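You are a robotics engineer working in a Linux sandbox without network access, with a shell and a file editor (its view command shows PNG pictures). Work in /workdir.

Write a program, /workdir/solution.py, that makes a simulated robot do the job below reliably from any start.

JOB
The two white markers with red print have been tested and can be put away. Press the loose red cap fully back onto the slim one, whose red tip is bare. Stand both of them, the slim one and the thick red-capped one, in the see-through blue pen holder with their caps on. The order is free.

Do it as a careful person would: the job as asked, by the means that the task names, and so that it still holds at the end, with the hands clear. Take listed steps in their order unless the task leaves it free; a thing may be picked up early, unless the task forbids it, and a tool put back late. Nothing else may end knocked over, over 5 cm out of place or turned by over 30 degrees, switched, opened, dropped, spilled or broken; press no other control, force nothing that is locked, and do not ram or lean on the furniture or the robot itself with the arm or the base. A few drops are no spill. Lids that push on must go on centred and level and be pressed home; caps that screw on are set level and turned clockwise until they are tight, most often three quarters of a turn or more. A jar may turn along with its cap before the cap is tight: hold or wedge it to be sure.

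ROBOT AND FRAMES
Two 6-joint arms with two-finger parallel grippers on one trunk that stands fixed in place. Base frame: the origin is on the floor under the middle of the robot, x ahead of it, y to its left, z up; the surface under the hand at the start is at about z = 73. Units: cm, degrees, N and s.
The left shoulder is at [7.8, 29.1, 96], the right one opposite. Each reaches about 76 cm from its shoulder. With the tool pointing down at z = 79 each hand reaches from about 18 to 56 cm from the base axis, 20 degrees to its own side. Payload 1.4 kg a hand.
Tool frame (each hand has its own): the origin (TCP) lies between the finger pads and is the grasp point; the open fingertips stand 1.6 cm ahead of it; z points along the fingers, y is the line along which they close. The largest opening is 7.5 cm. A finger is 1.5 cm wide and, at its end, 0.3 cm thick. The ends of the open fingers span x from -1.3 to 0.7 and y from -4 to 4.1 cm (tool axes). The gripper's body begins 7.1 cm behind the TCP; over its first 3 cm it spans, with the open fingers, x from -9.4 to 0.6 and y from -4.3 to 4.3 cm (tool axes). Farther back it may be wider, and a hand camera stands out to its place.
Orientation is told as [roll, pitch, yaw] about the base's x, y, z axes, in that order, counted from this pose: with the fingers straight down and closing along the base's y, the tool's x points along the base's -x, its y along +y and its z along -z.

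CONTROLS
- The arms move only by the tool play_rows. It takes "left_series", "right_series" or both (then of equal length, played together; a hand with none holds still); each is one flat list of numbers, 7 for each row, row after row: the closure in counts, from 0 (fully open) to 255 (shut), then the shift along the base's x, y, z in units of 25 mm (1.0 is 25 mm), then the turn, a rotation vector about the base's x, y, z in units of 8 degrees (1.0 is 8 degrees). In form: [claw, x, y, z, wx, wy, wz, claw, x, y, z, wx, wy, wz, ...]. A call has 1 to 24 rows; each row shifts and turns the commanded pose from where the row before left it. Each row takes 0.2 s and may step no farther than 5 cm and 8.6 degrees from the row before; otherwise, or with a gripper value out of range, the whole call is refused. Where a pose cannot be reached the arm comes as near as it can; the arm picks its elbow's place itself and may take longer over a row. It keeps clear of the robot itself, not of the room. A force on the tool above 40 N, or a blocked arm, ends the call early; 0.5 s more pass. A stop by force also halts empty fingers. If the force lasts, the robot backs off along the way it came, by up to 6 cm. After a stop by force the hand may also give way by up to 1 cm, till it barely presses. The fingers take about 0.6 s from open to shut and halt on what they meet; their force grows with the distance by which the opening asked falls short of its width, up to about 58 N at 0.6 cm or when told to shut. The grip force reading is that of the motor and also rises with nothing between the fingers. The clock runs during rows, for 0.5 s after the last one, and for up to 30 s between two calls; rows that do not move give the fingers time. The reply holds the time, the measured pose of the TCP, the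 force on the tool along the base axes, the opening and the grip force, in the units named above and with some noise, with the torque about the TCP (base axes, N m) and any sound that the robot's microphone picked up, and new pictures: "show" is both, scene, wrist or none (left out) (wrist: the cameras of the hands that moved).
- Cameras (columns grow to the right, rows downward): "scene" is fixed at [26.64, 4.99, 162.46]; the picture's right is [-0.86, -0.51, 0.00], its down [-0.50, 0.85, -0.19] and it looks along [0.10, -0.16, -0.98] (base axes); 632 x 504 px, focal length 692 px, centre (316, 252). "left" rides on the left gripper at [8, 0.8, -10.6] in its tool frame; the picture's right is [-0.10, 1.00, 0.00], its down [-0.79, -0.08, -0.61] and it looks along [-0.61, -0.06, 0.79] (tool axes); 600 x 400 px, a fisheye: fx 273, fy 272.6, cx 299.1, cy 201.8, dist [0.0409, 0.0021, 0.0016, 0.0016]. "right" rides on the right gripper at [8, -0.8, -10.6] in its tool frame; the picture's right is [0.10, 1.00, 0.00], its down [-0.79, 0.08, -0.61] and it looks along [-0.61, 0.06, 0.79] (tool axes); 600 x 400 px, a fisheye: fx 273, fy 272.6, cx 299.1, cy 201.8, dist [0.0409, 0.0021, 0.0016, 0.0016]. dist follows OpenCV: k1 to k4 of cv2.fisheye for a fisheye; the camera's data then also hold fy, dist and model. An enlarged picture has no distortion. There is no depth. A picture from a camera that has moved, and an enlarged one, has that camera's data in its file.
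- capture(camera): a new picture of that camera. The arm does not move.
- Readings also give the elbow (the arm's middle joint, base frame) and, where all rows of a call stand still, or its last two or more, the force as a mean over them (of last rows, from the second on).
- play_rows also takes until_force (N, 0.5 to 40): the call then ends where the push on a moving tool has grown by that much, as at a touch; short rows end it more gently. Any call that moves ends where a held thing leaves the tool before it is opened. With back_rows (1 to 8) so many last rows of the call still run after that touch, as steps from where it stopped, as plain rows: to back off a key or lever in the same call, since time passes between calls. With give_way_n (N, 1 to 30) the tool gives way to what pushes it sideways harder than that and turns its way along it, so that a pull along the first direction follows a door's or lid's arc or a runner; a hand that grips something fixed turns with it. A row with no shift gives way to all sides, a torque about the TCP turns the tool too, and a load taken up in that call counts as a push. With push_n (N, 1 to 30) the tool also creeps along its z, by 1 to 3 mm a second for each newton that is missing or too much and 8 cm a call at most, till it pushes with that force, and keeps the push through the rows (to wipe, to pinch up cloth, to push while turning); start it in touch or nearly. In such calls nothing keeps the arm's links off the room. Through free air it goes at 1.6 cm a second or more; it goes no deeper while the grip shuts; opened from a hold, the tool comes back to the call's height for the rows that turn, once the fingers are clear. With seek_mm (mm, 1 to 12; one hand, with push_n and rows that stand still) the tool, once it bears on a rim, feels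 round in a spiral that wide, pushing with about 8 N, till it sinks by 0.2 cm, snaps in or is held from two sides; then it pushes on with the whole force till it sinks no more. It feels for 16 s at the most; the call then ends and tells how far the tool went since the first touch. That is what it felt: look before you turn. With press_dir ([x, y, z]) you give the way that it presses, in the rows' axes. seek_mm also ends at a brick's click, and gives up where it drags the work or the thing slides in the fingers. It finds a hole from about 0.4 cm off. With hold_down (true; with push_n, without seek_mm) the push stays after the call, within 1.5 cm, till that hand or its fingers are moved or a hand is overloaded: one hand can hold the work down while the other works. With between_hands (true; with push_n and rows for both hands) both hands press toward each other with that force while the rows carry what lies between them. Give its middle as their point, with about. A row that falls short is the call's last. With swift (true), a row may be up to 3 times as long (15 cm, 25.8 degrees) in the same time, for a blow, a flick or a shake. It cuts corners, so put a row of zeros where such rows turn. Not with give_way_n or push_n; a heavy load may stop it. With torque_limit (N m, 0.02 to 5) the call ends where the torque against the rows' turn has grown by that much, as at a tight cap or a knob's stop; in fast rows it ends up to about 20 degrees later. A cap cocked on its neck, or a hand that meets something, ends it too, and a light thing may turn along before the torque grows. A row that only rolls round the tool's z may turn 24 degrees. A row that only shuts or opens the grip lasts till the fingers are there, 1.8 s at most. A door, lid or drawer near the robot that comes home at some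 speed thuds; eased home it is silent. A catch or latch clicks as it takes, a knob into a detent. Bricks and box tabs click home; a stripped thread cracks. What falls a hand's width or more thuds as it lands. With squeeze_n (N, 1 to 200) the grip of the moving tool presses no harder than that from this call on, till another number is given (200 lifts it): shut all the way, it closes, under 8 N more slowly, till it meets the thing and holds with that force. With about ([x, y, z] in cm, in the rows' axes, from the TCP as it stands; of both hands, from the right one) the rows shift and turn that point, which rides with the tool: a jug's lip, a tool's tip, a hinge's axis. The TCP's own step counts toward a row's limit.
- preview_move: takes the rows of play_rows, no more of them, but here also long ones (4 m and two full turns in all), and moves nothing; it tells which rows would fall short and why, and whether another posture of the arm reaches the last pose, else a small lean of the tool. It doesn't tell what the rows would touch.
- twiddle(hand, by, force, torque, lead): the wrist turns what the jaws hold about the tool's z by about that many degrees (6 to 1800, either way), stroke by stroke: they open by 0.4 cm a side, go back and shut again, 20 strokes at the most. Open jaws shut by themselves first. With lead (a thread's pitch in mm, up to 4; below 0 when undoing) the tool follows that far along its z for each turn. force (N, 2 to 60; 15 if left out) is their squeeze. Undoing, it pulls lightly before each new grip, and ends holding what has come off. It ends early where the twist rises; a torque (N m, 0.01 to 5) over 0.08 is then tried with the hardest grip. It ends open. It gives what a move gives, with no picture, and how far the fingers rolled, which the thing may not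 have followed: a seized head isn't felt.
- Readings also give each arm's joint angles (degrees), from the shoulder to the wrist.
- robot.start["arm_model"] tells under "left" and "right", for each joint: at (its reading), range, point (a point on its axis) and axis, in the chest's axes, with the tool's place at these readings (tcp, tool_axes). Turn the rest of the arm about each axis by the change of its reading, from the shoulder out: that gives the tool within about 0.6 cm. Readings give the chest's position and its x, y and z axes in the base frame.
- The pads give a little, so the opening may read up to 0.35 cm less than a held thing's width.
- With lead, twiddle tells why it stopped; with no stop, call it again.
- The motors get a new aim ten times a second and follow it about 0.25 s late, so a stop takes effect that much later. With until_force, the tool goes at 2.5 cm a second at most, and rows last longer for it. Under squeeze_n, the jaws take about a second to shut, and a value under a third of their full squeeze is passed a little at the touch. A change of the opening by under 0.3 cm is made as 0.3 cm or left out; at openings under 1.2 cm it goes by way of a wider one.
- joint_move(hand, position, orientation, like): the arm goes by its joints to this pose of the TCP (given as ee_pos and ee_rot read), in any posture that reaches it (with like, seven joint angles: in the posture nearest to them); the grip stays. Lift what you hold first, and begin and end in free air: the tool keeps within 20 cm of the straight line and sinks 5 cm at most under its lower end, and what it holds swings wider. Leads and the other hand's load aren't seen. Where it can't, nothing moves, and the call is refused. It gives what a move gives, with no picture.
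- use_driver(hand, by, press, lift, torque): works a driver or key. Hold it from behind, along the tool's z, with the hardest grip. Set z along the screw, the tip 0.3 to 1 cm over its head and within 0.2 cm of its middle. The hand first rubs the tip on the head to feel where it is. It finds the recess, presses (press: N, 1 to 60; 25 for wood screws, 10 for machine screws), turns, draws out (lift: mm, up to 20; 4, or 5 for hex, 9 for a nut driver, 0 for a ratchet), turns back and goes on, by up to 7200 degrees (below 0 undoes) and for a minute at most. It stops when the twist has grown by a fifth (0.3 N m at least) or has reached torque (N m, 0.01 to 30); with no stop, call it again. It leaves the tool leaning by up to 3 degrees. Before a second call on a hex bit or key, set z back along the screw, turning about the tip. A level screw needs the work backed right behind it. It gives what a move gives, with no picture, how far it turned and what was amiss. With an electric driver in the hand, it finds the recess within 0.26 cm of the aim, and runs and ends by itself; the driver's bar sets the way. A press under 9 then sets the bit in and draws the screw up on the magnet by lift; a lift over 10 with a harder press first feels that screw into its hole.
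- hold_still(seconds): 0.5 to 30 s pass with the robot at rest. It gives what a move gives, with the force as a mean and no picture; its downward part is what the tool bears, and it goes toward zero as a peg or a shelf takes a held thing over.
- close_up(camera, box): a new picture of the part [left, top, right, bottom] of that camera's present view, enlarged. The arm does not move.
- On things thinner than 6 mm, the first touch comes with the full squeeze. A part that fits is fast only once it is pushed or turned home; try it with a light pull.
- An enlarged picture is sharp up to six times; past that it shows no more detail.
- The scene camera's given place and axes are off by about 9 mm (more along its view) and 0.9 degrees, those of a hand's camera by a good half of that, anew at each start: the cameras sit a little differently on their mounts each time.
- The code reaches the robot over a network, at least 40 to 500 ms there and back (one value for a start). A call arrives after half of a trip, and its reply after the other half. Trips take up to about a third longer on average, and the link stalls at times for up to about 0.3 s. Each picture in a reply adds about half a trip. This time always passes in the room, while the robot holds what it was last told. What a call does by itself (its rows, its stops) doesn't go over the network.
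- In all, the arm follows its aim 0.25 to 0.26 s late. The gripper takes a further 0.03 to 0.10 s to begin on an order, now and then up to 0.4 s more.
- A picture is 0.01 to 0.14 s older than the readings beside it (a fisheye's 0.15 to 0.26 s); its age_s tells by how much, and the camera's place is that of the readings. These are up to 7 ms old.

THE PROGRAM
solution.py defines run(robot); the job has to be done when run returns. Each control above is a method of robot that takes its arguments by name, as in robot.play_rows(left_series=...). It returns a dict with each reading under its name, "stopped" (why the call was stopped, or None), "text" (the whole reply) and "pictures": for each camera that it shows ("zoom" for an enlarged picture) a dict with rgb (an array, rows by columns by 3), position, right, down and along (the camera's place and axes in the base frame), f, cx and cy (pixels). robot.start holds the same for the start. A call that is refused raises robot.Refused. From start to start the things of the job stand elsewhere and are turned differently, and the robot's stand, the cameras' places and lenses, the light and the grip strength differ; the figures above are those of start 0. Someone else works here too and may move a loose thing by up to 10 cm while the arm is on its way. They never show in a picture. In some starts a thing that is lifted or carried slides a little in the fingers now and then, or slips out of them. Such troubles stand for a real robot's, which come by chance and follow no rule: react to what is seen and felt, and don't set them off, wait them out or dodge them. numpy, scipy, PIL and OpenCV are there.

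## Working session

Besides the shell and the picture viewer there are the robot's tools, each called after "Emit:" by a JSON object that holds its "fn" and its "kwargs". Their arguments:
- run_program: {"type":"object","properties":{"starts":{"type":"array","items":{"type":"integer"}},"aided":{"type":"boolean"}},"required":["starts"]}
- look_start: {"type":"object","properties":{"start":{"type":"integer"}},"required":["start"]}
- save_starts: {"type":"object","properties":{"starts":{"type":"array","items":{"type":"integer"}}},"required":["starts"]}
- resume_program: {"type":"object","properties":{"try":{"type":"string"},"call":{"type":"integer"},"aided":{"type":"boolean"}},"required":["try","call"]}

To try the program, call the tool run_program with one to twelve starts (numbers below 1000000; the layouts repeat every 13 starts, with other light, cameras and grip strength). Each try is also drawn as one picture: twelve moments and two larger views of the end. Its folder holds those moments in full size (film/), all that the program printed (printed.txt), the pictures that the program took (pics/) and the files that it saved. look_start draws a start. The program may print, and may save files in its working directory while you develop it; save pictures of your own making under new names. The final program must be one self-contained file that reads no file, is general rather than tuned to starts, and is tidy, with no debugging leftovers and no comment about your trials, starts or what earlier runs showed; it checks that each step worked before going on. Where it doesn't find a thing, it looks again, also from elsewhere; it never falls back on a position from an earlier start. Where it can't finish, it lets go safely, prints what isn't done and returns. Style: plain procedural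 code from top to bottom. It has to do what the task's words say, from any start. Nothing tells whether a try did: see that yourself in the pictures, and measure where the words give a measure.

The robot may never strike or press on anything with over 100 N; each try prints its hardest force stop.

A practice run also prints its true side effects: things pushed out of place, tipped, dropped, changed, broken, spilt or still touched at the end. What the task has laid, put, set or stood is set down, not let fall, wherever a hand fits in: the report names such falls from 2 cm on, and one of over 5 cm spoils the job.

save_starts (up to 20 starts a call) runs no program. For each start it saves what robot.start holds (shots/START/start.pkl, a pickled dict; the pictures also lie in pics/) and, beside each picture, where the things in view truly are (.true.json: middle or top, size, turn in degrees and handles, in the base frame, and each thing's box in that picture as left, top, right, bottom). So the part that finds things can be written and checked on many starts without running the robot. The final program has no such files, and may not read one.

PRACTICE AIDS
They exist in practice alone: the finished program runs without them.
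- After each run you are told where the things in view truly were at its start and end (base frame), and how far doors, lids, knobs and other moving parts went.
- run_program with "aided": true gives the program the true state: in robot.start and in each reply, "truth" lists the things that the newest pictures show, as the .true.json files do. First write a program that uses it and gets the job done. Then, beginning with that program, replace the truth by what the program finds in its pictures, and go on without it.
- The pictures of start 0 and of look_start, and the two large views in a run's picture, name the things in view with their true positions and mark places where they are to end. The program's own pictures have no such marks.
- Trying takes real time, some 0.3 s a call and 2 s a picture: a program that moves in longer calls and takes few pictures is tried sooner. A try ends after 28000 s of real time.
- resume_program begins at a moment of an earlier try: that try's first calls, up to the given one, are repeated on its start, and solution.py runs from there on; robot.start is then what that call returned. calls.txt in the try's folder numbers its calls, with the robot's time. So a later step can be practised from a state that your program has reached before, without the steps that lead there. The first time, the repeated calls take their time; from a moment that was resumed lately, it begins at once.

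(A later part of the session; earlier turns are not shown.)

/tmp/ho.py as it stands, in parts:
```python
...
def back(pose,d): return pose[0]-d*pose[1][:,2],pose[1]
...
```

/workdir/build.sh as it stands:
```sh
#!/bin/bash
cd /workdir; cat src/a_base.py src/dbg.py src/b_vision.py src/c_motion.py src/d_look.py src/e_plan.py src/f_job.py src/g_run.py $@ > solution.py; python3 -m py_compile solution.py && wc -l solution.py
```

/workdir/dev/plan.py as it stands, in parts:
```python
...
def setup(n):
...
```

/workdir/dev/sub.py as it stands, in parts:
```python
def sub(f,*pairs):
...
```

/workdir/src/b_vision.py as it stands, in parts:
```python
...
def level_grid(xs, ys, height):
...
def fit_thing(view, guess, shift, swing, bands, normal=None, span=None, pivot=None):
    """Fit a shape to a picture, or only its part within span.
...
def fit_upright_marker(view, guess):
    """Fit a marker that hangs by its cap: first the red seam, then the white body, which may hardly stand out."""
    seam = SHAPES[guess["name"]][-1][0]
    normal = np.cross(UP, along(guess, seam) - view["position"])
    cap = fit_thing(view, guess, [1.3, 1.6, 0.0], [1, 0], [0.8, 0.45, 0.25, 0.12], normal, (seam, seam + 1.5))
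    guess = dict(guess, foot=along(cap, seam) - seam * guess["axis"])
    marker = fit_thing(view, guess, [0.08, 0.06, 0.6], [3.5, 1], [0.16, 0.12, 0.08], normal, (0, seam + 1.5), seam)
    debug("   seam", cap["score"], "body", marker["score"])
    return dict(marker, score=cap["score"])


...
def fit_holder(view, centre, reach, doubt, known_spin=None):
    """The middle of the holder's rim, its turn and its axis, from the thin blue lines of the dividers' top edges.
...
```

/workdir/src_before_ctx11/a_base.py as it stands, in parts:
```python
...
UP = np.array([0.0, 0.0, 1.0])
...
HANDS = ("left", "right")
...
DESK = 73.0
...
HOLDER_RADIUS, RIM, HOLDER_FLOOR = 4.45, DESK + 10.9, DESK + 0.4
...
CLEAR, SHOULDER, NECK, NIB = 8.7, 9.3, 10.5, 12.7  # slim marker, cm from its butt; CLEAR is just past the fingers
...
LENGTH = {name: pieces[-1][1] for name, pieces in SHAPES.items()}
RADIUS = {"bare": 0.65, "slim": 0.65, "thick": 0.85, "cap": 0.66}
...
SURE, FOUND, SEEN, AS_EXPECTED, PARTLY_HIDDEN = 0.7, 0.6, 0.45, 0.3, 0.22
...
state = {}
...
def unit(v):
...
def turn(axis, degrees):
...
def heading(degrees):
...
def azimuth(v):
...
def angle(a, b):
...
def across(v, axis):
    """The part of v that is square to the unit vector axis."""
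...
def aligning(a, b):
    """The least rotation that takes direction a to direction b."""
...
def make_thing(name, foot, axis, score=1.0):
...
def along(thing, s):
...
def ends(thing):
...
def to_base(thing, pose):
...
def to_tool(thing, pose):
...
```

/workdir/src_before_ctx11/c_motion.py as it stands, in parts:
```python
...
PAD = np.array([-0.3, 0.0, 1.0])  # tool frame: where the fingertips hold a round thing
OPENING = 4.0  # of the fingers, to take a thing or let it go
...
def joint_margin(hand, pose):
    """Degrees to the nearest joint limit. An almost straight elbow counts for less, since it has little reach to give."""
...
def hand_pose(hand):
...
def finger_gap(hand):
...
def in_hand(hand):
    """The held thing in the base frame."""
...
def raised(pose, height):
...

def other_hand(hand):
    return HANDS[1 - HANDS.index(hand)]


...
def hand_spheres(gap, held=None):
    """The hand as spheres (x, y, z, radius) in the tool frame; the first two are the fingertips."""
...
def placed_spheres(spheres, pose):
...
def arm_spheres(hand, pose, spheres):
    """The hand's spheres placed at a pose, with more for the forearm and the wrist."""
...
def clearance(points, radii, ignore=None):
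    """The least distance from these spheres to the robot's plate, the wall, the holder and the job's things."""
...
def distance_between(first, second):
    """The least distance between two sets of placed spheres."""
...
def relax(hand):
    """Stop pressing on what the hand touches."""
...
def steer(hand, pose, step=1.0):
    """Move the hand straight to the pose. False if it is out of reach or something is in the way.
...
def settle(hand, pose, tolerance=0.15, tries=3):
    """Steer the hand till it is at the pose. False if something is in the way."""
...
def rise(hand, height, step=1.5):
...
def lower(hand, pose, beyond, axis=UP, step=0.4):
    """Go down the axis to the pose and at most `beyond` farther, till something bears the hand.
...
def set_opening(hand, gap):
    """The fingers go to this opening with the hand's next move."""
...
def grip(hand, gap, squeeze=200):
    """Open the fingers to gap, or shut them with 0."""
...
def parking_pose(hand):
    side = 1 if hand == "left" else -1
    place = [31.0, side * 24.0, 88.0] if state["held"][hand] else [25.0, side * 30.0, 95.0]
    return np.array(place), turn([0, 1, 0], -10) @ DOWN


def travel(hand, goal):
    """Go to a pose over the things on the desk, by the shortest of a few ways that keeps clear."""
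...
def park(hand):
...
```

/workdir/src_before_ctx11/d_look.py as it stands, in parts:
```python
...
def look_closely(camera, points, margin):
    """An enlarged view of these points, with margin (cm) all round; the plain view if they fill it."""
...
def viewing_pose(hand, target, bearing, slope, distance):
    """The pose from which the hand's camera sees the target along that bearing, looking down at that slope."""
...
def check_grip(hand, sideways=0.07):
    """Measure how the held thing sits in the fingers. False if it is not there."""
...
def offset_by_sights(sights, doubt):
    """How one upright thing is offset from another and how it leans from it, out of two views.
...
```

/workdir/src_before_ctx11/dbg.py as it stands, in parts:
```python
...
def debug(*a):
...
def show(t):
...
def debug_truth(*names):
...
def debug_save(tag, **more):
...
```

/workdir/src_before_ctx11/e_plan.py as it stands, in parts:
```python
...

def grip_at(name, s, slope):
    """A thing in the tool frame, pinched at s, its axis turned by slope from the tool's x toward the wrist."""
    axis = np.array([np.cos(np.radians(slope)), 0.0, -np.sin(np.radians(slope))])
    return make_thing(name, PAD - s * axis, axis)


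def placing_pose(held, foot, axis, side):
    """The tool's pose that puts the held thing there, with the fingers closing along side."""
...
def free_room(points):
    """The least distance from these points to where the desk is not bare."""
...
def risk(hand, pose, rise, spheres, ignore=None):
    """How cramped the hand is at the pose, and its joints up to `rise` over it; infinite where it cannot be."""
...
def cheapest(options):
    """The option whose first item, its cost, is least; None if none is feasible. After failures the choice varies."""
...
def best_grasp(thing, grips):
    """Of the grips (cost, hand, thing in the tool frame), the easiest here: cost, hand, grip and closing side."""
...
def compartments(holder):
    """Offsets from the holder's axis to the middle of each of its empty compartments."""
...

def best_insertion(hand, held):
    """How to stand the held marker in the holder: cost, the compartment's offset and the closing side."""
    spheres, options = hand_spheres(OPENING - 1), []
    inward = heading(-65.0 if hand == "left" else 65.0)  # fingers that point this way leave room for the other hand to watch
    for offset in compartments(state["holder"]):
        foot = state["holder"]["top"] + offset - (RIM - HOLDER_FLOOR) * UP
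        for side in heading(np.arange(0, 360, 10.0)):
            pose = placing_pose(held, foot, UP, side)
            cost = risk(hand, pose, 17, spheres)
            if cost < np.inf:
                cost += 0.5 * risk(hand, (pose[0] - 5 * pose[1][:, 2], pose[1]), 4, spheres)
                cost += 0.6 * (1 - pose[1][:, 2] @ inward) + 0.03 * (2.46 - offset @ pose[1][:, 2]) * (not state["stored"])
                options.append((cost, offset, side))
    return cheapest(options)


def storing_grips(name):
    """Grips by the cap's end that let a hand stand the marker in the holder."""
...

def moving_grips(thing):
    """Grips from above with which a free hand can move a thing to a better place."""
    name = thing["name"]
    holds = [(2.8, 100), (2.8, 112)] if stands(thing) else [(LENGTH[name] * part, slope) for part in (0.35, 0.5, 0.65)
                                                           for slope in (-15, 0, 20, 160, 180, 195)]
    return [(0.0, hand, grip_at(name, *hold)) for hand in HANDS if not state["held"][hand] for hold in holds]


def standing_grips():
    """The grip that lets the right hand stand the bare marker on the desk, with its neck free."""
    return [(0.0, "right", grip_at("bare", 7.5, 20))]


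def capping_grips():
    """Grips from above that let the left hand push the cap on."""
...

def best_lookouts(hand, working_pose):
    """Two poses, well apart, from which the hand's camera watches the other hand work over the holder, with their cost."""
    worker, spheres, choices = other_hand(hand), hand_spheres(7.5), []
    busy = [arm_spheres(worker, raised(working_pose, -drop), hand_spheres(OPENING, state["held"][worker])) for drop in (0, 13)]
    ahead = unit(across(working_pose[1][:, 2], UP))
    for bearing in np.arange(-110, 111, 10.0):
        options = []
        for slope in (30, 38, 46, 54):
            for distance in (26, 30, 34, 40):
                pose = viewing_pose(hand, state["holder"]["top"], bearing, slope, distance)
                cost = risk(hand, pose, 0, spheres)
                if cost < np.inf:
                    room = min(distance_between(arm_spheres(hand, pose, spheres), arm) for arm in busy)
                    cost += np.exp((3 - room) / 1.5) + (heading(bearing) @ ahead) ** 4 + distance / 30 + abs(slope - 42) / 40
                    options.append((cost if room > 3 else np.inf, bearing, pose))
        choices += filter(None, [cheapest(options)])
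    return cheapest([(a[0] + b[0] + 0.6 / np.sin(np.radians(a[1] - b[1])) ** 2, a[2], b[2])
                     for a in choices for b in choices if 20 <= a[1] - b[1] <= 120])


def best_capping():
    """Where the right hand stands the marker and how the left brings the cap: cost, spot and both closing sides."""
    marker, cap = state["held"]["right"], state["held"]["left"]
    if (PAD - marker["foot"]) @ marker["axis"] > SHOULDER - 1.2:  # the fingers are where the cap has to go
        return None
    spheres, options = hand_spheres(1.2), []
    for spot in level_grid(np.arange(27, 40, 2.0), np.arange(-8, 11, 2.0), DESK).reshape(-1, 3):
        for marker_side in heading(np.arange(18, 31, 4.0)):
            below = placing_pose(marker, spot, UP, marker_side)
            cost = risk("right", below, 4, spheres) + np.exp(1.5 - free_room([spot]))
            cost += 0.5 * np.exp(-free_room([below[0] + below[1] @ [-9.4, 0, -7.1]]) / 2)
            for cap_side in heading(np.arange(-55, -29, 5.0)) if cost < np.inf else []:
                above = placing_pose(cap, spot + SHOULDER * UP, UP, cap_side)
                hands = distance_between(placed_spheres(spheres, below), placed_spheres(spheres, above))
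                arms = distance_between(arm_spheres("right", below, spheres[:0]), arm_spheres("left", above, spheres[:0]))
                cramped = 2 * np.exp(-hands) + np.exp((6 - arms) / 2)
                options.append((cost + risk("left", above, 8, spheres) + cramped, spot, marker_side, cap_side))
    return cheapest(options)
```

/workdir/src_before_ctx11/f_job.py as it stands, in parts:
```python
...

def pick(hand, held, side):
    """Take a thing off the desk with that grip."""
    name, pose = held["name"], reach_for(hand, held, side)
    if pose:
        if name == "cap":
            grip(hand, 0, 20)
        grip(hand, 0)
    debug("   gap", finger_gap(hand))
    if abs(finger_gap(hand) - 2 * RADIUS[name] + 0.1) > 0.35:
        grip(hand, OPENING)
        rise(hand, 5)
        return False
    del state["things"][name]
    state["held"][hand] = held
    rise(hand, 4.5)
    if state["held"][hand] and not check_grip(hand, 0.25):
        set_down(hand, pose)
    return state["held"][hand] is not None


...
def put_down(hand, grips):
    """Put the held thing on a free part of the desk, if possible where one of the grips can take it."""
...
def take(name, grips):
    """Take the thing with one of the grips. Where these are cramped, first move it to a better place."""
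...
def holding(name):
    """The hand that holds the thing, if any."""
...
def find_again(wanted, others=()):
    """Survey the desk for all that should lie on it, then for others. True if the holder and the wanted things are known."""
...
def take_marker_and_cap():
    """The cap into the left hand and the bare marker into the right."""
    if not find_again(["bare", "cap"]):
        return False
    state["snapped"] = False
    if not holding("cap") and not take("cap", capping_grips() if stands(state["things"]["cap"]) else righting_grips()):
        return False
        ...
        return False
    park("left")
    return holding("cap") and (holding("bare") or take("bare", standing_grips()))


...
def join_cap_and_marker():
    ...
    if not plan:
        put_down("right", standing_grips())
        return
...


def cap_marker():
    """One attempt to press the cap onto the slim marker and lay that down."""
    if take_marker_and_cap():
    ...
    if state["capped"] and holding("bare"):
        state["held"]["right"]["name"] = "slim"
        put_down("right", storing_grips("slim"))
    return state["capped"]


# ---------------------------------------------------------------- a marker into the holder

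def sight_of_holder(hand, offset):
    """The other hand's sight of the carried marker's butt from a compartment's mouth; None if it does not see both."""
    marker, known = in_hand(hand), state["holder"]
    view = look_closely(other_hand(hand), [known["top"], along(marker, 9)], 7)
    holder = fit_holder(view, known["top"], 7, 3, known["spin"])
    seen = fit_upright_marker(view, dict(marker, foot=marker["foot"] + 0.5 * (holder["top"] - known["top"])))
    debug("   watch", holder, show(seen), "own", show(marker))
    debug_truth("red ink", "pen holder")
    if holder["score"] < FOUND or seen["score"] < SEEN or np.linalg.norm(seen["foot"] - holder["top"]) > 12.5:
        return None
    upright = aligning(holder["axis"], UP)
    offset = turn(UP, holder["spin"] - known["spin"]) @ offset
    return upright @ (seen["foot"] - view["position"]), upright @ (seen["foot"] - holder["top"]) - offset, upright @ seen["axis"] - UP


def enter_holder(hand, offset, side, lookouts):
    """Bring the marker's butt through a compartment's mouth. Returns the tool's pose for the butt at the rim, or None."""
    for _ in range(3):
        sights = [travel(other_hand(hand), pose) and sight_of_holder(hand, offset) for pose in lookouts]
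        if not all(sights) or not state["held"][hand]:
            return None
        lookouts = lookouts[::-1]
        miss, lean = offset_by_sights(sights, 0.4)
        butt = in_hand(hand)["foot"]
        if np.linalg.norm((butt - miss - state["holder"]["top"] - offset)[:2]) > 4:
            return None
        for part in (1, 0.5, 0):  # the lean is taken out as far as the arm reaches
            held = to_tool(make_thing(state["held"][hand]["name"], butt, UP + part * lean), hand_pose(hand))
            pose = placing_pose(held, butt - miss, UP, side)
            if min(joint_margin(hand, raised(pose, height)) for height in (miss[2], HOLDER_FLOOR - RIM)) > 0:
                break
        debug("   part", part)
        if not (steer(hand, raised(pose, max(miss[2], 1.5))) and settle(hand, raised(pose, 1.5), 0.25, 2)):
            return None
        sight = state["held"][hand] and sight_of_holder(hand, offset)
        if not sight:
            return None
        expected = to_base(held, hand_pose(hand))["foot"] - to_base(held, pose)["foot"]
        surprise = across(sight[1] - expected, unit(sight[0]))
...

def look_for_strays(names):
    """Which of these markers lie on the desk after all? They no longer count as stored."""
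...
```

View /workdir/runs/029_start609/film.png

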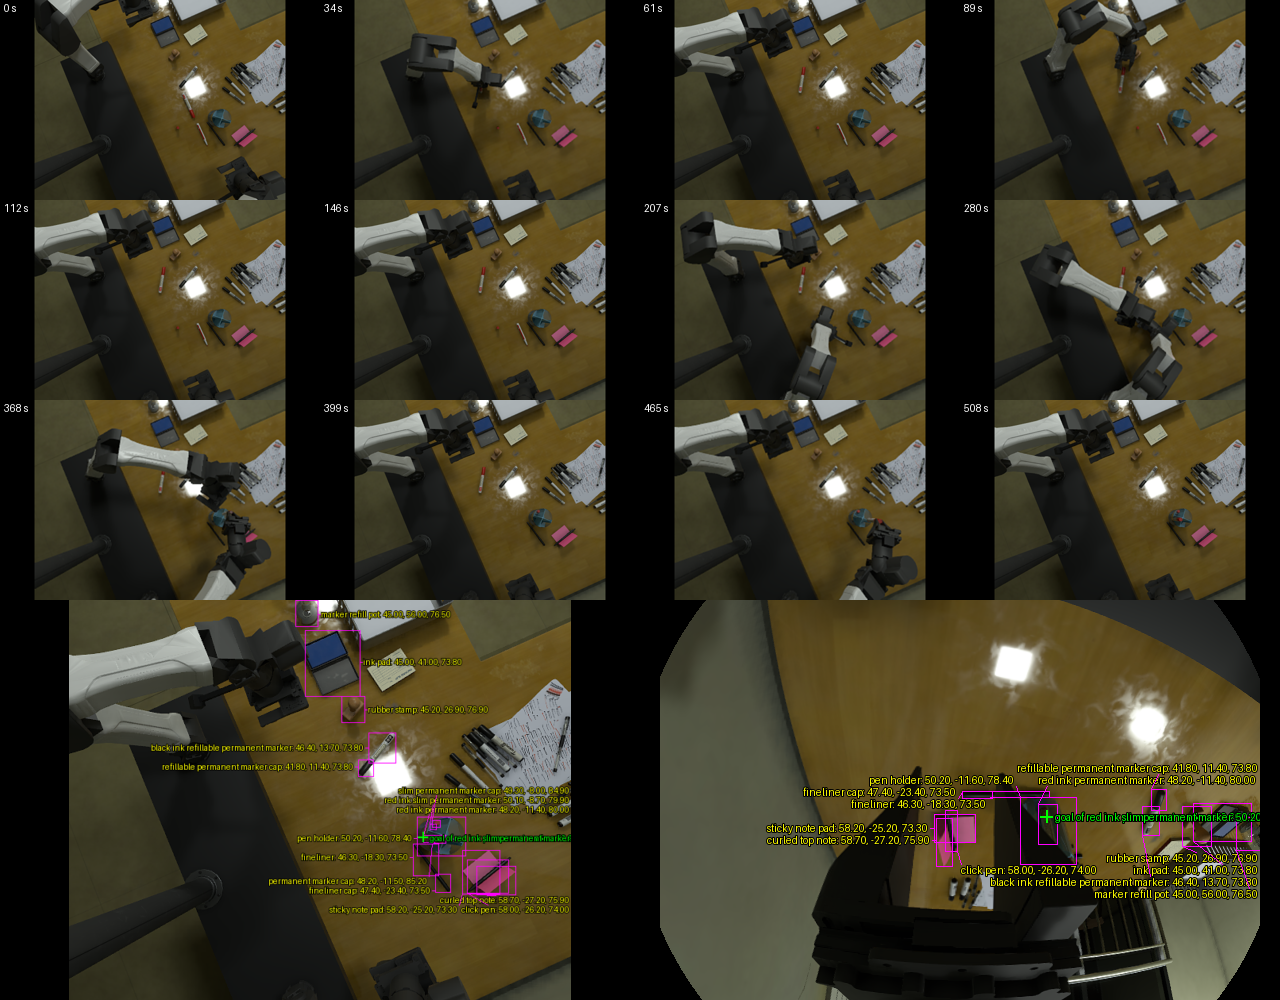

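```bash
cd /workdir && python3 - <<'E'
exec(open('dev/sub.py').read())
s=open('src/e_plan.py').read()

# insertion: always by the left hand
a=s.index('def best_insertion'); b=s.index('def moving_grips')
s=s[:a]+'''def best_insertion(held):
    """How the left hand stands the held marker in the holder: cost, the compartment's offset and the closing side."""
    spheres, options = hand_spheres(OPENING - 1), []
    inward = heading(-60.0)  # fingers that point this way leave room for the other hand to watch
    offsets = sorted(compartments(state["holder"]), key=lambda offset: -offset @ inward)
    for offset in offsets if state["stored"] or state["failures"] > 1 else offsets[:1]:  # the first goes to the far side
        foot = state["holder"]["top"] + offset - (RIM - HOLDER_FLOOR) * UP
        for side in heading(np.arange(0, 360, 5.0)):
            pose = placing_pose(held, foot, UP, side)
            cost = risk("left", pose, 17, spheres)
            if cost < np.inf:
                cost += 0.5 * risk("left", drawn_back(pose, 5), 4, spheres) + 0.6 * (1 - pose[1][:, 2] @ inward)
                options.append((cost, offset, side))
    return cheapest(options)


def storing_grip(name):
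    """The grip by the cap's end with which the left hand stands a marker in the holder."""
    held = grip_at(name, 12.3, 157)
    return dict(held, foot=held["foot"] - [0, 0, 0.3])


'''+s[b:]
s=s.replace('''def standing_grips():
    """The grip that lets the right hand stand the bare marker on the desk, with its neck free."""
    return [(0.0, "right", grip_at("bare", 7.5, 20))]''','''def standing_grips(name):
    """The grip near its middle that lets the right hand hold a marker upright, with its upper end free."""
    return [(0.0, "right", grip_at(name, 7.5, 20))]''')
s=s.replace('''    return [(0.0, hand, grip_at(name, *hold)) for hand in HANDS if not state["held"][hand] for hold in holds]''',
'''    return [(0.0, hand, grip_at(name, *hold)) for hand in HANDS if not state["held"][hand] for hold in holds]''')
a=s.index('def best_capping')
s=s[:a]+'''def upright_poses(height):
    """Poses in which the right hand holds its marker upright, so high over the desk: cost, spot, closing side and pose."""
    marker, spheres, options = state["held"]["right"], hand_spheres(OPENING), []
    if (PAD - marker["foot"]) @ marker["axis"] > SHOULDER - 1.2:  # the fingers are where the left hand has to work
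        return []
    for spot in level_grid(np.arange(27, 40, 2.0), np.arange(-8, 11, 2.0), DESK + height).reshape(-1, 3):
        for side in heading(np.arange(18, 31, 4.0)):
            pose = placing_pose(marker, spot, UP, side)
            cost = risk("right", pose, 4, spheres)
            if cost < np.inf:
                cost += 3 * np.exp(-clearance(*arm_spheres("right", pose, spheres[:0])) / 1.5)
                options.append((cost, spot, side, pose))
    return options


def cramping(right, left, gap):
    """A cost for the hands and the arms coming near each other at these poses."""
    spheres = hand_spheres(gap)
    hands = distance_between(placed_spheres(spheres, right), placed_spheres(spheres, left))
    arms = distance_between(arm_spheres("right", right, spheres[:0]), arm_spheres("left", left, spheres[:0]))
    return 2 * np.exp(-hands) + np.exp((6 - arms) / 2)


def best_capping():
    """Where the right hand stands the marker and how the left brings the cap: cost, spot and both closing sides."""
    spheres, options = hand_spheres(1.2), []
    for cost, spot, marker_side, below in upright_poses(0):
        cost += np.exp(1.5 - free_room([spot])) + 0.5 * np.exp(-free_room([below[0] + below[1] @ [-9.4, 0, -7.1]]) / 2)
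        for cap_side in heading(np.arange(-55, -29, 5.0)):
            above = placing_pose(state["held"]["left"], spot + SHOULDER * UP, UP, cap_side)
            options.append((cost + risk("left", above, 8, spheres) + cramping(below, above, 1.2), spot, marker_side, cap_side))
    return cheapest(options)


def best_handover(held):
    """Where the right hand offers its marker and how the left takes that grip: cost, the right's pose and the left's closing side."""
    spheres, options = hand_spheres(OPENING), []
    for cost, spot, _, below in upright_poses(4):
        cost += risk("right", drawn_back(below, 5), 0, spheres)
        for side in heading(np.arange(-20, 21, 10.0)) if cost < np.inf else []:
            above = placing_pose(held, spot, UP, side)
            reaching = risk("left", above, 0, spheres) + risk("left", drawn_back(above, 8), 0, spheres)
            options.append((cost + reaching + cramping(below, above, OPENING), below, side))
    return cheapest(options)
'''
open('src/e_plan.py','w').write(s)
sub('src/c_motion.py','''def other_hand(hand):''','''def drawn_back(pose, distance):
    return pose[0] - distance * pose[1][:, 2], pose[1]


def other_hand(hand):''')
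E
./build.sh; cat > /tmp/p3.py <<'E'
exec(open('dev/plan.py').read().split("if __name__")[0])
def info(hand,held,thing,side):
    pose=placing_pose(held,thing['foot'],thing['axis'],side)
    return '%s ax %s side %s margin %.0f clear %.1f'%(hand,held['axis'],side,min(joint_margin(hand,pose),joint_margin(hand,raised(pose,7))),clearance(*placed_spheres(hand_spheres(OPENING),pose),thing['name']))
def plan_take(name,G):
    th=state['things'][name]
    g=best_grasp(th,G); h=best_grasp(th,moving_grips(th))
    print('  ',name,'direct',g and '%.2f %s'%(g[0],info(g[1],g[2],th,g[3])),'| move %.2f'%h[0])
    del state['things'][name]
    return g
def store(name):
    state['held']={'right':grip_at(name,7.5,20),'left':None}; held=storing_grip(name); t0=time.time()
    c,below,side=best_handover(held); above=placing_pose(held,to_base(state['held']['right'],below)['foot'],UP,side); sp=hand_spheres(OPENING)
    print('      handover %.2f'%c,below[0],'heads %.0f %.0f'%(azimuth(below[1][:,2]),azimuth(above[1][:,2])),'margins %.0f %.0f'%(joint_margin('right',below),joint_margin('left',above)),'wrist %.1f'%clearance(*arm_spheres('right',below,sp[:0])),'%.1fs'%(time.time()-t0))
    state['held']={'left':held,'right':None}
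    out=[]
    spin0=state['holder']['spin']
    ins=best_insertion(held)
    over=placing_pose(held,state['holder']['top']+ins[1]+(7.5 if state['stored'] else 5)*UP,UP,ins[2])
    lo=best_lookouts('right',over)
    print('      ins %.2f'%ins[0],ins[1],'head %.0f'%azimuth(over[1][:,2]),'margin %.0f %.0f'%(joint_margin('left',over),joint_margin('left',raised(over,-16))),'look %.2f'%lo[0])
    state['held']=dict.fromkeys(HANDS); state['stored'][name]=ins[1]
for n in [int(a) for a in sys.argv[1:]] or [0,1,2,3,4,5,7,8,9,10,11,12]:
    sx,sy=setup(n); state['things']['cap']['clip']=np.array([-1.,0,0])
    print('==',n,sx,sy,state['holder']['top'])
    plan_take('thick',standing_grips('thick')); store('thick')
    a=plan_take('cap',capping_grips()); state['held']['left']=a[2]
    b=plan_take('bare',standing_grips('bare'))
    state['held']={'left':a[2],'right':grip_at('bare',7.5,20)}
    p=best_capping(); sp=hand_spheres(1.2)
    below=placing_pose(state['held']['right'],p[1],UP,p[2]); above=placing_pose(a[2],p[1]+SHOULDER*UP,UP,p[3])
    print('   capping %.2f'%p[0],p[1],round(azimuth(p[2])),round(azimuth(p[3])),'margins %.0f %.0f'%(joint_margin('right',below),min(joint_margin('left',above),joint_margin('left',raised(above,8)))),'arms %.1f'%distance_between(arm_spheres("right", below, sp[:0]), arm_spheres("left", above, sp[:0])),'wrist %.1f'%clearance(*arm_spheres('right',below,sp[:0])))
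    store('slim')
E
cp /tmp/p3.py dev/plan3.py; python3 dev/plan3.py
```

```text
1745 solution.py
== 0 45.0 -16.6 [55.2 -6.3 83.9]
   thick direct 0.99 right ax [ 0.94  0.   -0.34] side [-1.  0.  0.] margin 29 clear 2.1 | move 0.41
      handover 0.69 [33.31 -4.78 85.12] heads 112 -80 margins 19 37 wrist 5.3 1.0s
      ins 1.87 [ 0.92 -2.28  0.  ] head -50 margin 32 50 look 4.16
   cap direct 0.82 left ax [-0.37  0.   -0.93] side [0.5  0.87 0.  ] margin 43 clear 2.8 | move 0.29
   bare direct 0.30 right ax [ 0.94  0.   -0.34] side [-1.  0.  0.] margin 43 clear 3.8 | move 0.17
   capping 1.80 [29.  8. 73.] 30 -30 margins 14 24 arms 7.3 wrist 3.7
      handover 0.39 [29.37 -4.75 85.12] heads 116 -90 margins 20 35 wrist 9.1 0.9s
      ins 1.77 [-0.7   2.36  0.  ] head -60 margin 36 58 look 3.65
== 1 50.0 -6.6 [58.8 -1.6 83.9]
   thick direct 3.49 right ax [ 0.94  0.   -0.34] side [-0.97  0.   -0.24] margin 5 clear 4.1 | move 0.23
      handover 0.37 [31.37 -2.75 85.12] heads 116 -90 margins 19 37 wrist 8.0 1.0s
      ins 1.90 [ 2.14 -1.21  0.  ] head -45 margin 28 46 look 4.10
   cap direct 0.05 left ax [-0.37  0.   -0.93] side [0. 1. 0.] margin 52 clear 6.1 | move 0.04
   bare direct 2.67 right ax [ 0.94  0.   -0.34] side [-0.99  0.   -0.12] margin 37 clear 1.0 | move 0.62
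   capping 1.35 [31.  8. 73.] 30 -30 margins 18 22 arms 7.4 wrist 5.6
      handover 0.35 [37.31 -2.78 85.12] heads 112 -80 margins 19 43 wrist 9.3 0.9s
      ins 1.78 [-2.25  1.    0.  ] head -50 margin 40 63 look 4.04
== 2 40.0 -6.6 [48.6 -3.  83.9]
   thick direct 1.12 right ax [ 0.94  0.   -0.34] side [-0.99  0.   -0.12] margin 27 clear 2.8 | move 0.10
      handover 0.50 [27.37 -4.75 85.12] heads 116 -100 margins 19 35 wrist 6.6 0.8s
      ins 1.84 [ 1.39 -2.03  0.  ] head -60 margin 55 56 look 4.00
   cap direct 0.76 left ax [-0.37  0.   -0.93] side [ 0.5  -0.87  0.  ] margin 12 clear 4.5 | move 0.76
   bare direct 3.12 right ax [ 0.94  0.   -0.34] side [-0.97  0.   -0.24] margin 55 clear 1.9 | move 1.14
   capping 2.13 [31.  0. 73.] 18 -40 margins 14 18 arms 6.1 wrist 4.7
      handover 0.40 [29.37 -4.75 85.12] heads 116 -90 margins 20 35 wrist 7.6 0.7s
      ins 1.76 [-1.58  1.88  0.  ] head -55 margin 66 52 look 3.85
== 3 40.0 -11.6 [50.2 -4.5 83.9]
   thick direct 0.28 right ax [ 0.94  0.   -0.34] side [-1.  0.  0.] margin 33 clear 3.9 | move 0.31
      handover 0.53 [29.26 -2.8  85.12] heads 108 -90 margins 18 33 wrist 7.0 0.8s
      ins 1.84 [ 0.06 -2.46  0.  ] head -60 margin 50 57 look 4.07
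   cap direct 0.55 left ax [-0.37  0.   -0.93] side [ 0.5  -0.87  0.  ] margin 17 clear 4.5 | move 0.55
   bare direct 1.02 right ax [ 0.94  0.   -0.34] side [-0.99  0.   -0.12] margin 54 clear 3.0 | move 0.31
   capping 2.13 [31.  0. 73.] 18 -40 margins 14 18 arms 6.1 wrist 4.6
      handover 0.41 [29.37 -4.75 85.12] heads 116 -90 margins 20 35 wrist 7.2 0.8s
      ins 1.77 [-0.3   2.44  0.  ] head -65 margin 51 53 look 3.67
== 4 50.0 -16.6 [59.8 -9.7 83.9]
   thick direct 0.77 right ax [ 0.94  0.   -0.34] side [-0.99  0.   -0.12] margin 21 clear 4.4 | move 0.79
      handover 0.55 [27.37 -4.75 85.12] heads 116 -100 margins 19 35 wrist 7.0 1.0s
      ins 2.99 [ 2.13 -1.22  0.  ] head -35 margin 9 25 look 4.93
   cap direct 0.12 left ax [-0.37  0.   -0.93] side [0.17 0.98 0.  ] margin 26 clear 6.3 | move 0.02
   bare direct 1.21 right ax [ 0.94  0.   -0.34] side [-0.99  0.   -0.12] margin 42 clear 2.5 | move 0.21
   capping 1.33 [31.  8. 73.] 30 -30 margins 18 22 arms 7.4 wrist 6.7
      handover 0.37 [31.37 -2.75 85.12] heads 116 -90 margins 19 37 wrist 8.4 1.0s
      ins 1.82 [-2.14  1.22  0.  ] head -45 margin 23 45 look 4.46
== 5 50.0 -16.6 [60.  -8.1 83.9]
   thick direct 0.87 right ax [ 0.94  0.   -0.34] side [-0.99  0.   -0.12] margin 21 clear 3.7 | move 0.84
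      handover 0.55 [27.37 -4.75 85.12] heads 116 -100 margins 19 35 wrist 7.0 1.0s
      ins 2.09 [-0.46 -2.42  0.  ] head -40 margin 18 35 look 5.23
   cap direct 0.12 left ax [-0.37  0.   -0.93] side [0.17 0.98 0.  ] margin 26 clear 6.3 | move 0.02
   bare direct 0.75 right ax [ 0.94  0.   -0.34] side [-1.  0.  0.] margin 36 clear 2.5 | move 0.20
   capping 1.33 [31.  8. 73.] 30 -30 margins 18 22 arms 7.4 wrist 6.5
      handover 0.36 [31.37 -2.75 85.12] heads 116 -90 margins 19 37 wrist 9.3 1.0s
      ins 1.99 [-2.44  0.34  0.  ] head -55 margin 22 43 look 4.31
== 7 45.0 -6.6 [56.1 -1.5 83.9]
   thick direct 1.02 right ax [ 0.94  0.   -0.34] side [-0.99  0.   -0.12] margin 11 clear 5.4 | move 0.09
      handover 0.41 [29.37 -4.75 85.12] heads 116 -90 margins 20 35 wrist 7.2 1.0s
      ins 1.86 [ 2.33 -0.78  0.  ] head -50 margin 36 54 look 3.86
   cap direct 0.78 left ax [-0.37  0.   -0.93] side [0.5  0.87 0.  ] margin 61 clear 2.8 | move 0.30
   bare direct 0.91 right ax [ 0.94  0.   -0.34] side [-0.99  0.   -0.12] margin 55 clear 3.3 | move 0.61
   capping 1.57 [29.  8. 73.] 30 -30 margins 14 24 arms 7.3 wrist 5.0
      handover 0.36 [31.37 -2.75 85.12] heads 116 -90 margins 19 37 wrist 10.2 1.0s
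      ins 1.79 [-2.4   0.55  0.  ] head -50 margin 50 59 look 3.97
== 8 45.0 -16.6 [ 53.9 -10.3  83.9]
   thick direct 0.79 right ax [ 0.94  0.   -0.34] side [-1.  0.  0.] margin 29 clear 2.4 | move 0.43
      handover 0.84 [33.26 -4.8  85.12] heads 108 -80 margins 18 37 wrist 4.9 1.0s
      ins 1.91 [ 2.12 -1.25  0.  ] head -50 margin 25 43 look 4.28
   cap direct 0.62 left ax [-0.37  0.   -0.93] side [ 0.5  -0.87  0.  ] margin 14 clear 4.9 | move 0.29
   bare direct 2.04 right ax [ 0.94  0.   -0.34] side [-0.99  0.   -0.12] margin 44 clear 1.5 | move 0.25
   capping 2.00 [27.  6. 73.] 30 -30 margins 16 26 arms 6.1 wrist 4.5
      handover 0.45 [29.37 -4.75 85.12] heads 116 -90 margins 20 35 wrist 5.7 0.9s
      ins 1.78 [-2.11  1.26  0.  ] head -55 margin 38 61 look 3.97
== 9 45.0 -11.6 [56.  -3.9 83.9]
   thick direct 0.43 right ax [ 0.94  0.   -0.34] side [-1.  0.  0.] margin 16 clear 4.1 | move 0.28
      handover 0.49 [29.37 -4.75 85.12] heads 116 -90 margins 20 35 wrist 5.9 1.0s
      ins 1.85 [-0.06 -2.46  0.  ] head -55 margin 35 53 look 4.27
   cap direct 0.69 left ax [-0.37  0.   -0.93] side [ 0.5  -0.87  0.  ] margin 12 clear 5.5 | move 0.30
   bare direct 0.54 right ax [ 0.94  0.   -0.34] side [-1.  0.  0.] margin 45 clear 2.9 | move 0.24
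   capping 1.62 [29.  8. 73.] 30 -30 margins 14 24 arms 7.3 wrist 4.5
      handover 0.37 [31.37 -2.75 85.12] heads 116 -90 margins 19 37 wrist 8.4 1.0s
      ins 1.78 [-0.17  2.45  0.  ] head -60 margin 35 55 look 3.83
== 10 49.0 -17.3 [54.2 -9.3 83.9]
   thick direct 3.38 right ax [ 0.94  0.   -0.34] side [-0.99  0.   -0.12] margin 27 clear 0.7 | move 2.34
      handover 0.68 [27.31 -4.78 85.12] heads 112 -100 margins 18 35 wrist 7.2 0.9s
      ins 1.88 [ 0.57 -2.39  0.  ] head -50 margin 29 47 look 4.41
   cap direct 0.20 left ax [-0.37  0.   -0.93] side [0.17 0.98 0.  ] margin 26 clear 5.1 | move 0.10
   bare direct 5.86 right ax [ 0.94  0.   -0.34] side [-0.97  0.   -0.24] margin 42 clear 0.3 | move 0.63
   capping 1.95 [27.  6. 73.] 30 -30 margins 16 26 arms 6.1 wrist 4.7
      handover 0.42 [29.37 -4.75 85.12] heads 116 -90 margins 20 35 wrist 6.5 0.9s
      ins 1.77 [-0.56  2.4   0.  ] head -60 margin 34 57 look 3.70
== 11 40.0 -16.6 [ 49.8 -11.6  83.9]
   thick direct 0.49 right ax [ 0.94  0.   -0.34] side [-1.  0.  0.] margin 46 clear 3.0 | move 0.14
      handover 0.89 [27.37 -6.75 85.12] heads 116 -100 margins 21 37 wrist 4.6 0.7s
      ins 1.85 [-0.06 -2.46  0.  ] head -55 margin 37 56 look 4.53
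   cap direct 0.51 left ax [-0.37  0.   -0.93] side [ 0.5  -0.87  0.  ] margin 22 clear 4.5 | move 0.51
   bare direct 1.54 right ax [ 0.94  0.   -0.34] side [-0.99  0.   -0.12] margin 46 clear 2.0 | move 0.22
   capping 3.04 [27. -2. 73.] 18 -35 margins 15 24 arms 4.8 wrist 4.5
      handover 0.71 [27.31 -4.78 85.12] heads 112 -100 margins 18 35 wrist 4.4 0.6s
      ins 1.77 [-0.17  2.45  0.  ] head -65 margin 40 60 look 3.68
== 12 50.0 -16.6 [ 59.5 -10.8  83.9]
   thick direct 0.85 right ax [ 0.94  0.   -0.34] side [-0.99  0.   -0.12] margin 22 clear 3.9 | move 0.73
      handover 0.55 [27.37 -4.75 85.12] heads 116 -100 margins 19 35 wrist 7.0 1.0s
      ins 3.44 [ 2.   -1.43  0.  ] head -40 margin 7 23 look 4.79
   cap direct 0.12 left ax [-0.37  0.   -0.93] side [0.17 0.98 0.  ] margin 26 clear 6.3 | move 0.02
   bare direct 1.64 right ax [ 0.94  0.   -0.34] side [-0.99  0.   -0.12] margin 42 clear 1.9 | move 0.22
   capping 1.34 [31.  8. 73.] 30 -30 margins 18 22 arms 7.4 wrist 6.7
      handover 0.37 [31.37 -2.75 85.12] heads 116 -90 margins 19 37 wrist 7.8 0.9s
      ins 1.83 [-1.99  1.44  0.  ] head -45 margin 22 43 look 4.50
```

```bash
cd /workdir && grep -h "\] capping" runs/029_*/log.txt | cut -c1-120; python3 - <<'E'
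exec(open('dev/sub.py').read())
s=open('src/e_plan.py').read()
a=s.index('def best_insertion'); b=s.index('def moving_grips')
s=s[:a]+'''def insertions(held, offsets):
    """Ways for the left hand to stand the held marker in one of these compartments: cost, its offset and the closing side."""
    spheres, options = hand_spheres(OPENING - 1), []
    inward = heading(-60.0)  # fingers that point this way leave room for the other hand to watch
    for offset in offsets:
        for side in heading(np.arange(-10, 91, 5.0)):
            pose = placing_pose(held, state["holder"]["top"] + offset - (RIM - HOLDER_FLOOR) * UP, UP, side)
            cost = risk("left", pose, 17, spheres)
            if cost < np.inf:
                cost += 0.5 * risk("left", drawn_back(pose, 5), 4, spheres) + 0.6 * (1 - pose[1][:, 2] @ inward)
                options.append((cost, offset, side))
    return options


def best_insertion(held):
    """The easiest of the insertions. The first marker has to leave the fingers room for the second."""
    if state["stored"]:
        return cheapest(insertions(held, compartments(state["holder"])))
    options = []
    for offset in compartments(state["holder"]):
        first = insertions(held, [offset])
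        state["stored"] = {held["name"]: offset}
        second = best_insertion(held)
        state["stored"] = {}
        options += [(cost + (second[0] if second else 20), offset, side) for cost, _, side in first]
    return cheapest(options)


def storing_grip(name):
    """The grip by the cap's end that lets the left hand stand the marker in the holder; None if it does not reach there."""
    grips = [grip_at(name, 12.3, slope, PAD - [0, 0, 0.3]) for slope in (156, 160, 164)]
    best = cheapest((plan[0], held) for plan, held in zip(map(best_insertion, grips), grips) if plan)
    return best and best[1]


'''+s[b:]
s=s.replace('''def grip_at(name, s, slope):''','''def grip_at(name, s, slope, pad=PAD):''').replace('return make_thing(name, PAD - s * axis, axis)','return make_thing(name, pad - s * axis, axis)')
open('src/e_plan.py','w').write(s)

s=open('src/f_job.py').read()
s=s.replace('take("bare", standing_grips())','take("bare", standing_grips("bare"))').replace('put_down("right", standing_grips())','put_down("right", standing_grips("bare"))')
s=s.replace('''"""One attempt to press the cap onto the slim marker and lay that down."""''','''"""One attempt to press the cap onto the slim marker."""''')
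s=s.replace('''        state["held"]["right"]["name"] = "slim"
        put_down("right", storing_grips("slim"))
''','''        state["held"]["right"]["name"] = "slim"
''')
a=s.index('# ---------------------------------------------------------------- a marker into the holder')
b=s.index('def look_for_strays')
s=s[:a]+'''# ---------------------------------------------------------------- a marker into the holder

def reach_for_marker(held, side):
    """Bring the left hand's open fingers round the cap of the marker that the right holds upright. True if they are there."""
    marker = in_hand("right")
    set_opening("left", OPENING + 0.5)
    if not travel("left", drawn_back(placing_pose(held, marker["foot"], marker["axis"], side), 8)):
        return False
    view = look_closely("left", [along(marker, 7), ends(marker)[1]], 6)
    normal = np.cross(UP, ends(marker)[1] - view["position"])
    marker = fit_thing(view, marker, [0.8, 1.8, 1.6], [4, 1], [0.9, 0.5, 0.25, 0.12], normal, (CLEAR, LENGTH[held["name"]]))
    debug("   offered", show(marker), "for right", show(in_hand("right")))
    for distance, spread in ((4, 0.8), (1.5, 0.3), (0, 0.2)):
        if marker["score"] < SEEN or not state["held"]["right"]:
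            return False
        view = look_closely("left", ends(marker), 2)
        marker = fit_thing(view, marker, [0.3, 0.3, spread], [2, 6 * spread], [0.3, 0.15, 0.08], normal, None, 11.5)
        pose = placing_pose(held, marker["foot"], marker["axis"], side)
        debug("   take over", show(marker), "at", hand_pose("left")[0])
        if marker["score"] < AS_EXPECTED or not settle("left", drawn_back(pose, distance), 0.2 + distance / 10):
            return False
    debug("   off", np.linalg.norm(pose[0] - hand_pose("left")[0]))
    return np.linalg.norm(pose[0] - hand_pose("left")[0]) < 0.6


def hand_over(name):
    """Pass the marker from the right hand, which has its middle, to the left, from which it then hangs by its cap."""
    held = storing_grip(name)
    plan = held and best_handover(held)
    debug("handover", plan and [plan[0], plan[1][0], plan[2]], held)
    if not plan:
        put_down("right", standing_grips(name))
        return False
    if not (travel("right", plan[1]) and check_grip("right")):
        return False
    debug_save("handover", plan=plan)
    if reach_for_marker(held, plan[2]):
        grip("left", 0)
    debug("   gap", finger_gap("left"))
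    giver = "right" if fits_fingers("left", name) else "left"
    if giver == "right":
        state["held"].update(left=held, right=None)
    grip(giver, OPENING)
    steer(giver, drawn_back(hand_pose(giver), 5))
    return check_grip("left", 0.15)


def sight_of_holder(offset):
    """The right hand's sight of the carried marker's butt from a compartment's mouth; None if it does not see both."""
    marker, known = in_hand("left"), state["holder"]
    view = look_closely("right", [known["top"], along(marker, 9)], 7)
    holder = fit_holder(view, known["top"], 7, 3, known["spin"])
    seen = fit_upright_marker(view, dict(marker, foot=marker["foot"] + 0.5 * (holder["top"] - known["top"])))
    debug("   watch", holder, show(seen), "own", show(marker))
    debug_truth("red ink", "pen holder")
    if holder["score"] < FOUND or seen["score"] < AS_EXPECTED or np.linalg.norm(seen["foot"] - holder["top"]) > 12.5:
        return None
    upright = aligning(holder["axis"], UP)
    offset = turn(UP, holder["spin"] - known["spin"]) @ offset
    return upright @ (seen["foot"] - view["position"]), upright @ (seen["foot"] - holder["top"]) - offset, upright @ seen["axis"] - UP


def enter_holder(offset, side, lookouts):
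    """Bring the marker's butt through a compartment's mouth. Returns the tool's pose for the butt at the rim, or None."""
    for _ in range(3):
        sights = [travel("right", pose) and sight_of_holder(offset) for pose in lookouts]
        if not all(sights) or not state["held"]["left"]:
            return None
        lookouts = lookouts[::-1]
        miss, lean = offset_by_sights(sights, 0.4)
        butt = in_hand("left")["foot"]
        if np.linalg.norm((butt - miss - state["holder"]["top"] - offset)[:2]) > 4:
            return None
        for part in (1, 0.5, 0):  # the lean is taken out as far as the arm reaches
            held = to_tool(make_thing(state["held"]["left"]["name"], butt, UP + part * lean), hand_pose("left"))
            pose = placing_pose(held, butt - miss, UP, side)
            if min(joint_margin("left", raised(pose, height)) for height in (miss[2], HOLDER_FLOOR - RIM)) > 0:
                break
        debug("   part", part)
        if not (steer("left", raised(pose, max(miss[2], 1.5))) and settle("left", raised(pose, 1.5), 0.25, 2)):
            return None
        sight = state["held"]["left"] and sight_of_holder(offset)
        if not sight:
            return None
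        expected = to_base(held, hand_pose("left"))["foot"] - to_base(held, pose)["foot"]
        surprise = across(sight[1] - expected, unit(sight[0]))
        debug("enter", "miss", miss, "surprise", surprise)
        if np.linalg.norm(surprise) < 0.9:
            pose = pose[0] - surprise, pose[1]
            height = lower("left", pose, 1.8, UP, 0.5)
            debug("   rim", height)
            debug_truth("red ink", "pen holder")
            if height is None or height < -1.5:
                return height and pose
            rise("left", 2)
    return None


def stand_in_holder(bottom):
    """Lower the marker to the holder's floor, let go and draw back. False if it does not get down."""
    for height in (6.5, 4, 1.5):
        if not steer("left", raised(bottom, height)) or hand_pose("left")[0][2] > bottom[0][2] + height + 0.8:
            break
    height = lower("left", bottom, 1.5)
    debug("   floor", height)
    debug_truth("red ink", "pen holder")
    if state["held"]["left"] and hand_pose("left")[0][2] > bottom[0][2] + 1.8:
        return False
    relax("left")
    state["held"]["left"] = None
    grip("left", OPENING - 0.8)
    steer("left", raised(drawn_back(hand_pose("left"), 5), 1))
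    return True


def seen_in_holder(name):
    """Does the right hand's camera show the marker's cap standing out of its compartment?"""
    top = state["holder"]["top"]
    guess = make_thing(name, top + state["stored"][name] - (RIM - HOLDER_FLOOR) * UP, UP)
    view = look_closely("right", [top, top + 4 * UP], 7)
    normal = np.cross(UP, top - view["position"])
    fit = fit_thing(view, guess, [1.2, 1.8, 1.0], [8, 5], [0.9, 0.5, 0.25, 0.12], normal, (10.3, LENGTH[name]))
    debug("   in holder", show(fit))
    return fit["score"] > SEEN


def store_marker(name):
    """One attempt to stand a capped marker in the holder."""
    if not holding(name) and not (find_again([name]) and take(name, standing_grips(name))):
        return False
    if holding(name) == "right" and not hand_over(name):
        return False
    if not (find_again([]) and holding(name)):
        return False
    plan = best_insertion(state["held"]["left"])
    debug("insertion", plan)
    if plan:
        _, offset, side = plan
        over = placing_pose(state["held"]["left"], state["holder"]["top"] + offset + (7.5 if state["stored"] else 5) * UP, UP, side)
        plan = best_lookouts(over)
        debug("lookouts", plan and [plan[0], plan[1][0], plan[2][0]])
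    if not (plan and travel("left", over) and check_grip("left")):
        return False
    debug_save("insert", plan=plan)
    set_opening("right", 7.5)
    at_rim = enter_holder(offset, side, plan[1:])
    released = at_rim and stand_in_holder(raised(at_rim, HOLDER_FLOOR - RIM))
    if released:
        state["stored"][name] = offset
    elif state["held"]["left"]:
        rise("left", max(0.0, over[0][2] - hand_pose("left")[0][2]))
    confirmed = released and seen_in_holder(name)
    park("right")
    return confirmed or (released and name not in look_for_strays([name]))


'''+s[b:]
s=s.replace('''    if abs(finger_gap(hand) - 2 * RADIUS[name] + 0.1) > 0.35:
        grip(hand, OPENING)''','''    if not fits_fingers(hand, name):
        grip(hand, OPENING)''')
s=s.replace('''def pick(hand, held, side):''','''def fits_fingers(hand, name):
    """Are the fingers as far apart as this thing is thick?"""
    return abs(finger_gap(hand) - 2 * RADIUS[name] + 0.1) < 0.35


def pick(hand, held, side):''')
open('src/f_job.py','w').write(s)

sub('src/e_plan.py','''def best_lookouts(hand, working_pose):
    """Two poses, well apart, from which the hand's camera watches the other hand work over the holder, with their cost."""
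    worker, spheres, choices = other_hand(hand), hand_spheres(7.5), []
    busy = [arm_spheres(worker, raised(working_pose, -drop), hand_spheres(OPENING, state["held"][worker])) for drop in (0, 13)]''',
'''def best_lookouts(working_pose):
    """Two poses, well apart, from which the right hand's camera watches the left work over the holder, with their cost."""
    spheres, choices = hand_spheres(7.5), []
    busy = [arm_spheres("left", raised(working_pose, -drop), hand_spheres(OPENING, state["held"]["left"])) for drop in (0, 13)]''',
'''viewing_pose(hand, state["holder"]["top"], bearing, slope, distance)
                cost = risk(hand, pose, 0, spheres)''','''viewing_pose("right", state["holder"]["top"], bearing, slope, distance)
                cost = risk("right", pose, 0, spheres)''',
'distance_between(arm_spheres(hand, pose, spheres), arm) for arm in busy','distance_between(arm_spheres("right", pose, spheres), arm) for arm in busy')
sub('src/b_vision.py','return dict(marker, score=cap["score"])','return marker if cap["score"] > SEEN else dict(marker, score=0.0)')
sub('src/c_motion.py','''    side = 1 if hand == "left" else -1
    place = [31.0, side * 24.0, 88.0] if state["held"][hand] else [25.0, side * 30.0, 95.0]
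''','''    side, held = 1 if hand == "left" else -1, state["held"][hand]
    if held and held["name"] != "cap" and (PAD - held["foot"]) @ held["axis"] > NECK:  # a marker held by its cap stays plumb
        return placing_pose(held, np.array([34.0, side * 8.0, DESK + 9]), UP, heading(side * 25.0))
    place = [31.0, side * 24.0, 88.0] if held else [25.0, side * 30.0, 95.0]
''')
sub('dev/plan3.py',"best_lookouts('right',over)","best_lookouts(over)","print('      ins %.2f'%ins[0]","print('      slope %.0f ins %.2f'%(180-angle(held['axis'],[-1,0,0]),ins[0])")
E
./build.sh; python3 dev/plan3.py 1 4 5 11 12 | grep -v "direct\|capping"
```

```text
[218|140] capping ((1.94), ([31.,  2., 73.]), ([0.93, 0.37, 0.  ]), ([ 0.82, -0.57,  0.  ]))
[240|151] capping ((5.67), ([37., -8., 73.]), ([0.95, 0.31, 0.  ]), ([ 0.87, -0.5 ,  0.  ]))
[143|117] capping ((1.36), ([31.,  8., 73.]), ([0.87, 0.5 , 0.  ]), ([ 0.87, -0.5 ,  0.  ]))
[183|134] capping ((1.39), ([31.,  8., 73.]), ([0.87, 0.5 , 0.  ]), ([ 0.87, -0.5 ,  0.  ]))
[187|158] capping ((1.37), ([31.,  8., 73.]), ([0.87, 0.5 , 0.  ]), ([ 0.82, -0.57,  0.  ]))
[200|167] capping ((1.94), ([31.,  2., 73.]), ([0.93, 0.37, 0.  ]), ([ 0.77, -0.64,  0.  ]))
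[231|188] capping ((1.54), ([33.,  6., 73.]), ([0.9 , 0.44, 0.  ]), ([ 0.82, -0.57,  0.  ]))
[179|147] capping ((1.86), ([33.,  0., 73.]), ([0.95, 0.31, 0.  ]), ([ 0.82, -0.57,  0.  ]))
[230|181] capping ((2.00), ([31.,  2., 73.]), ([0.93, 0.37, 0.  ]), ([ 0.82, -0.57,  0.  ]))
[179|142] capping ((1.26), ([33., 10., 73.]), ([0.87, 0.5 , 0.  ]), ([ 0.87, -0.5 ,  0.  ]))
[185|132] capping ((1.63), ([33.,  6., 73.]), ([0.9 , 0.44, 0.  ]), ([ 0.82, -0.57,  0.  ]))
[207|149] capping ((1.24), ([33., 10., 73.]), ([0.87, 0.5 , 0.  ]), ([ 0.82, -0.57,  0.  ]))
1805 solution.py
== 1 50.0 -6.6 [58.8 -1.6 83.9]
      handover 0.39 [31.37 -2.75 85.12] heads 116 -90 margins 19 35 wrist 8.0 1.0s
      slope 160 ins 3.65 [ 2.14 -1.21  0.  ] head -50 margin 31 47 look 4.01
      handover 0.36 [37.31 -2.78 85.12] heads 112 -80 margins 19 41 wrist 9.3 1.0s
      slope 160 ins 1.77 [-2.25  1.    0.  ] head -50 margin 45 57 look 4.04
== 4 50.0 -16.6 [59.8 -9.7 83.9]
      handover 0.64 [27.37 -4.75 85.12] heads 116 -100 margins 19 30 wrist 7.0 1.0s
      slope 164 ins 3.98 [-1.12 -2.19  0.  ] head -45 margin 27 40 look 5.00
      handover 0.41 [31.37 -2.75 85.12] heads 116 -90 margins 19 32 wrist 8.4 0.9s
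      slope 164 ins 1.96 [-2.14  1.22  0.  ] head -70 margin 20 38 look 3.95
== 5 50.0 -16.6 [60.  -8.1 83.9]
      handover 0.58 [27.37 -4.75 85.12] heads 116 -100 margins 19 33 wrist 7.0 1.0s
      slope 160 ins 3.87 [-0.46 -2.42  0.  ] head -45 margin 22 37 look 5.01
      handover 0.38 [31.37 -2.75 85.12] heads 116 -90 margins 19 35 wrist 9.3 1.0s
      slope 160 ins 1.90 [0.45 2.42 0.  ] head -60 margin 17 36 look 3.82
== 11 40.0 -16.6 [ 49.8 -11.6  83.9]
      handover 0.91 [27.37 -6.75 85.12] heads 116 -100 margins 21 35 wrist 4.6 0.7s
      slope 160 ins 3.60 [-0.06 -2.46  0.  ] head -60 margin 41 56 look 4.37
      handover 0.74 [27.31 -4.78 85.12] heads 112 -100 margins 18 33 wrist 4.4 0.6s
      slope 160 ins 1.76 [-0.17  2.45  0.  ] head -65 margin 45 58 look 3.68
== 12 50.0 -16.6 [ 59.5 -10.8  83.9]
      handover 0.64 [27.37 -4.75 85.12] heads 116 -100 margins 19 30 wrist 7.0 1.0s
      slope 164 ins 4.07 [ 2.   -1.43  0.  ] head -40 margin 18 30 look 4.80
      handover 0.39 [31.37 -2.75 85.12] heads 116 -90 margins 19 35 wrist 7.8 0.9s
      slope 160 ins 1.78 [-1.99  1.44  0.  ] head -50 margin 26 45 look 4.40
```

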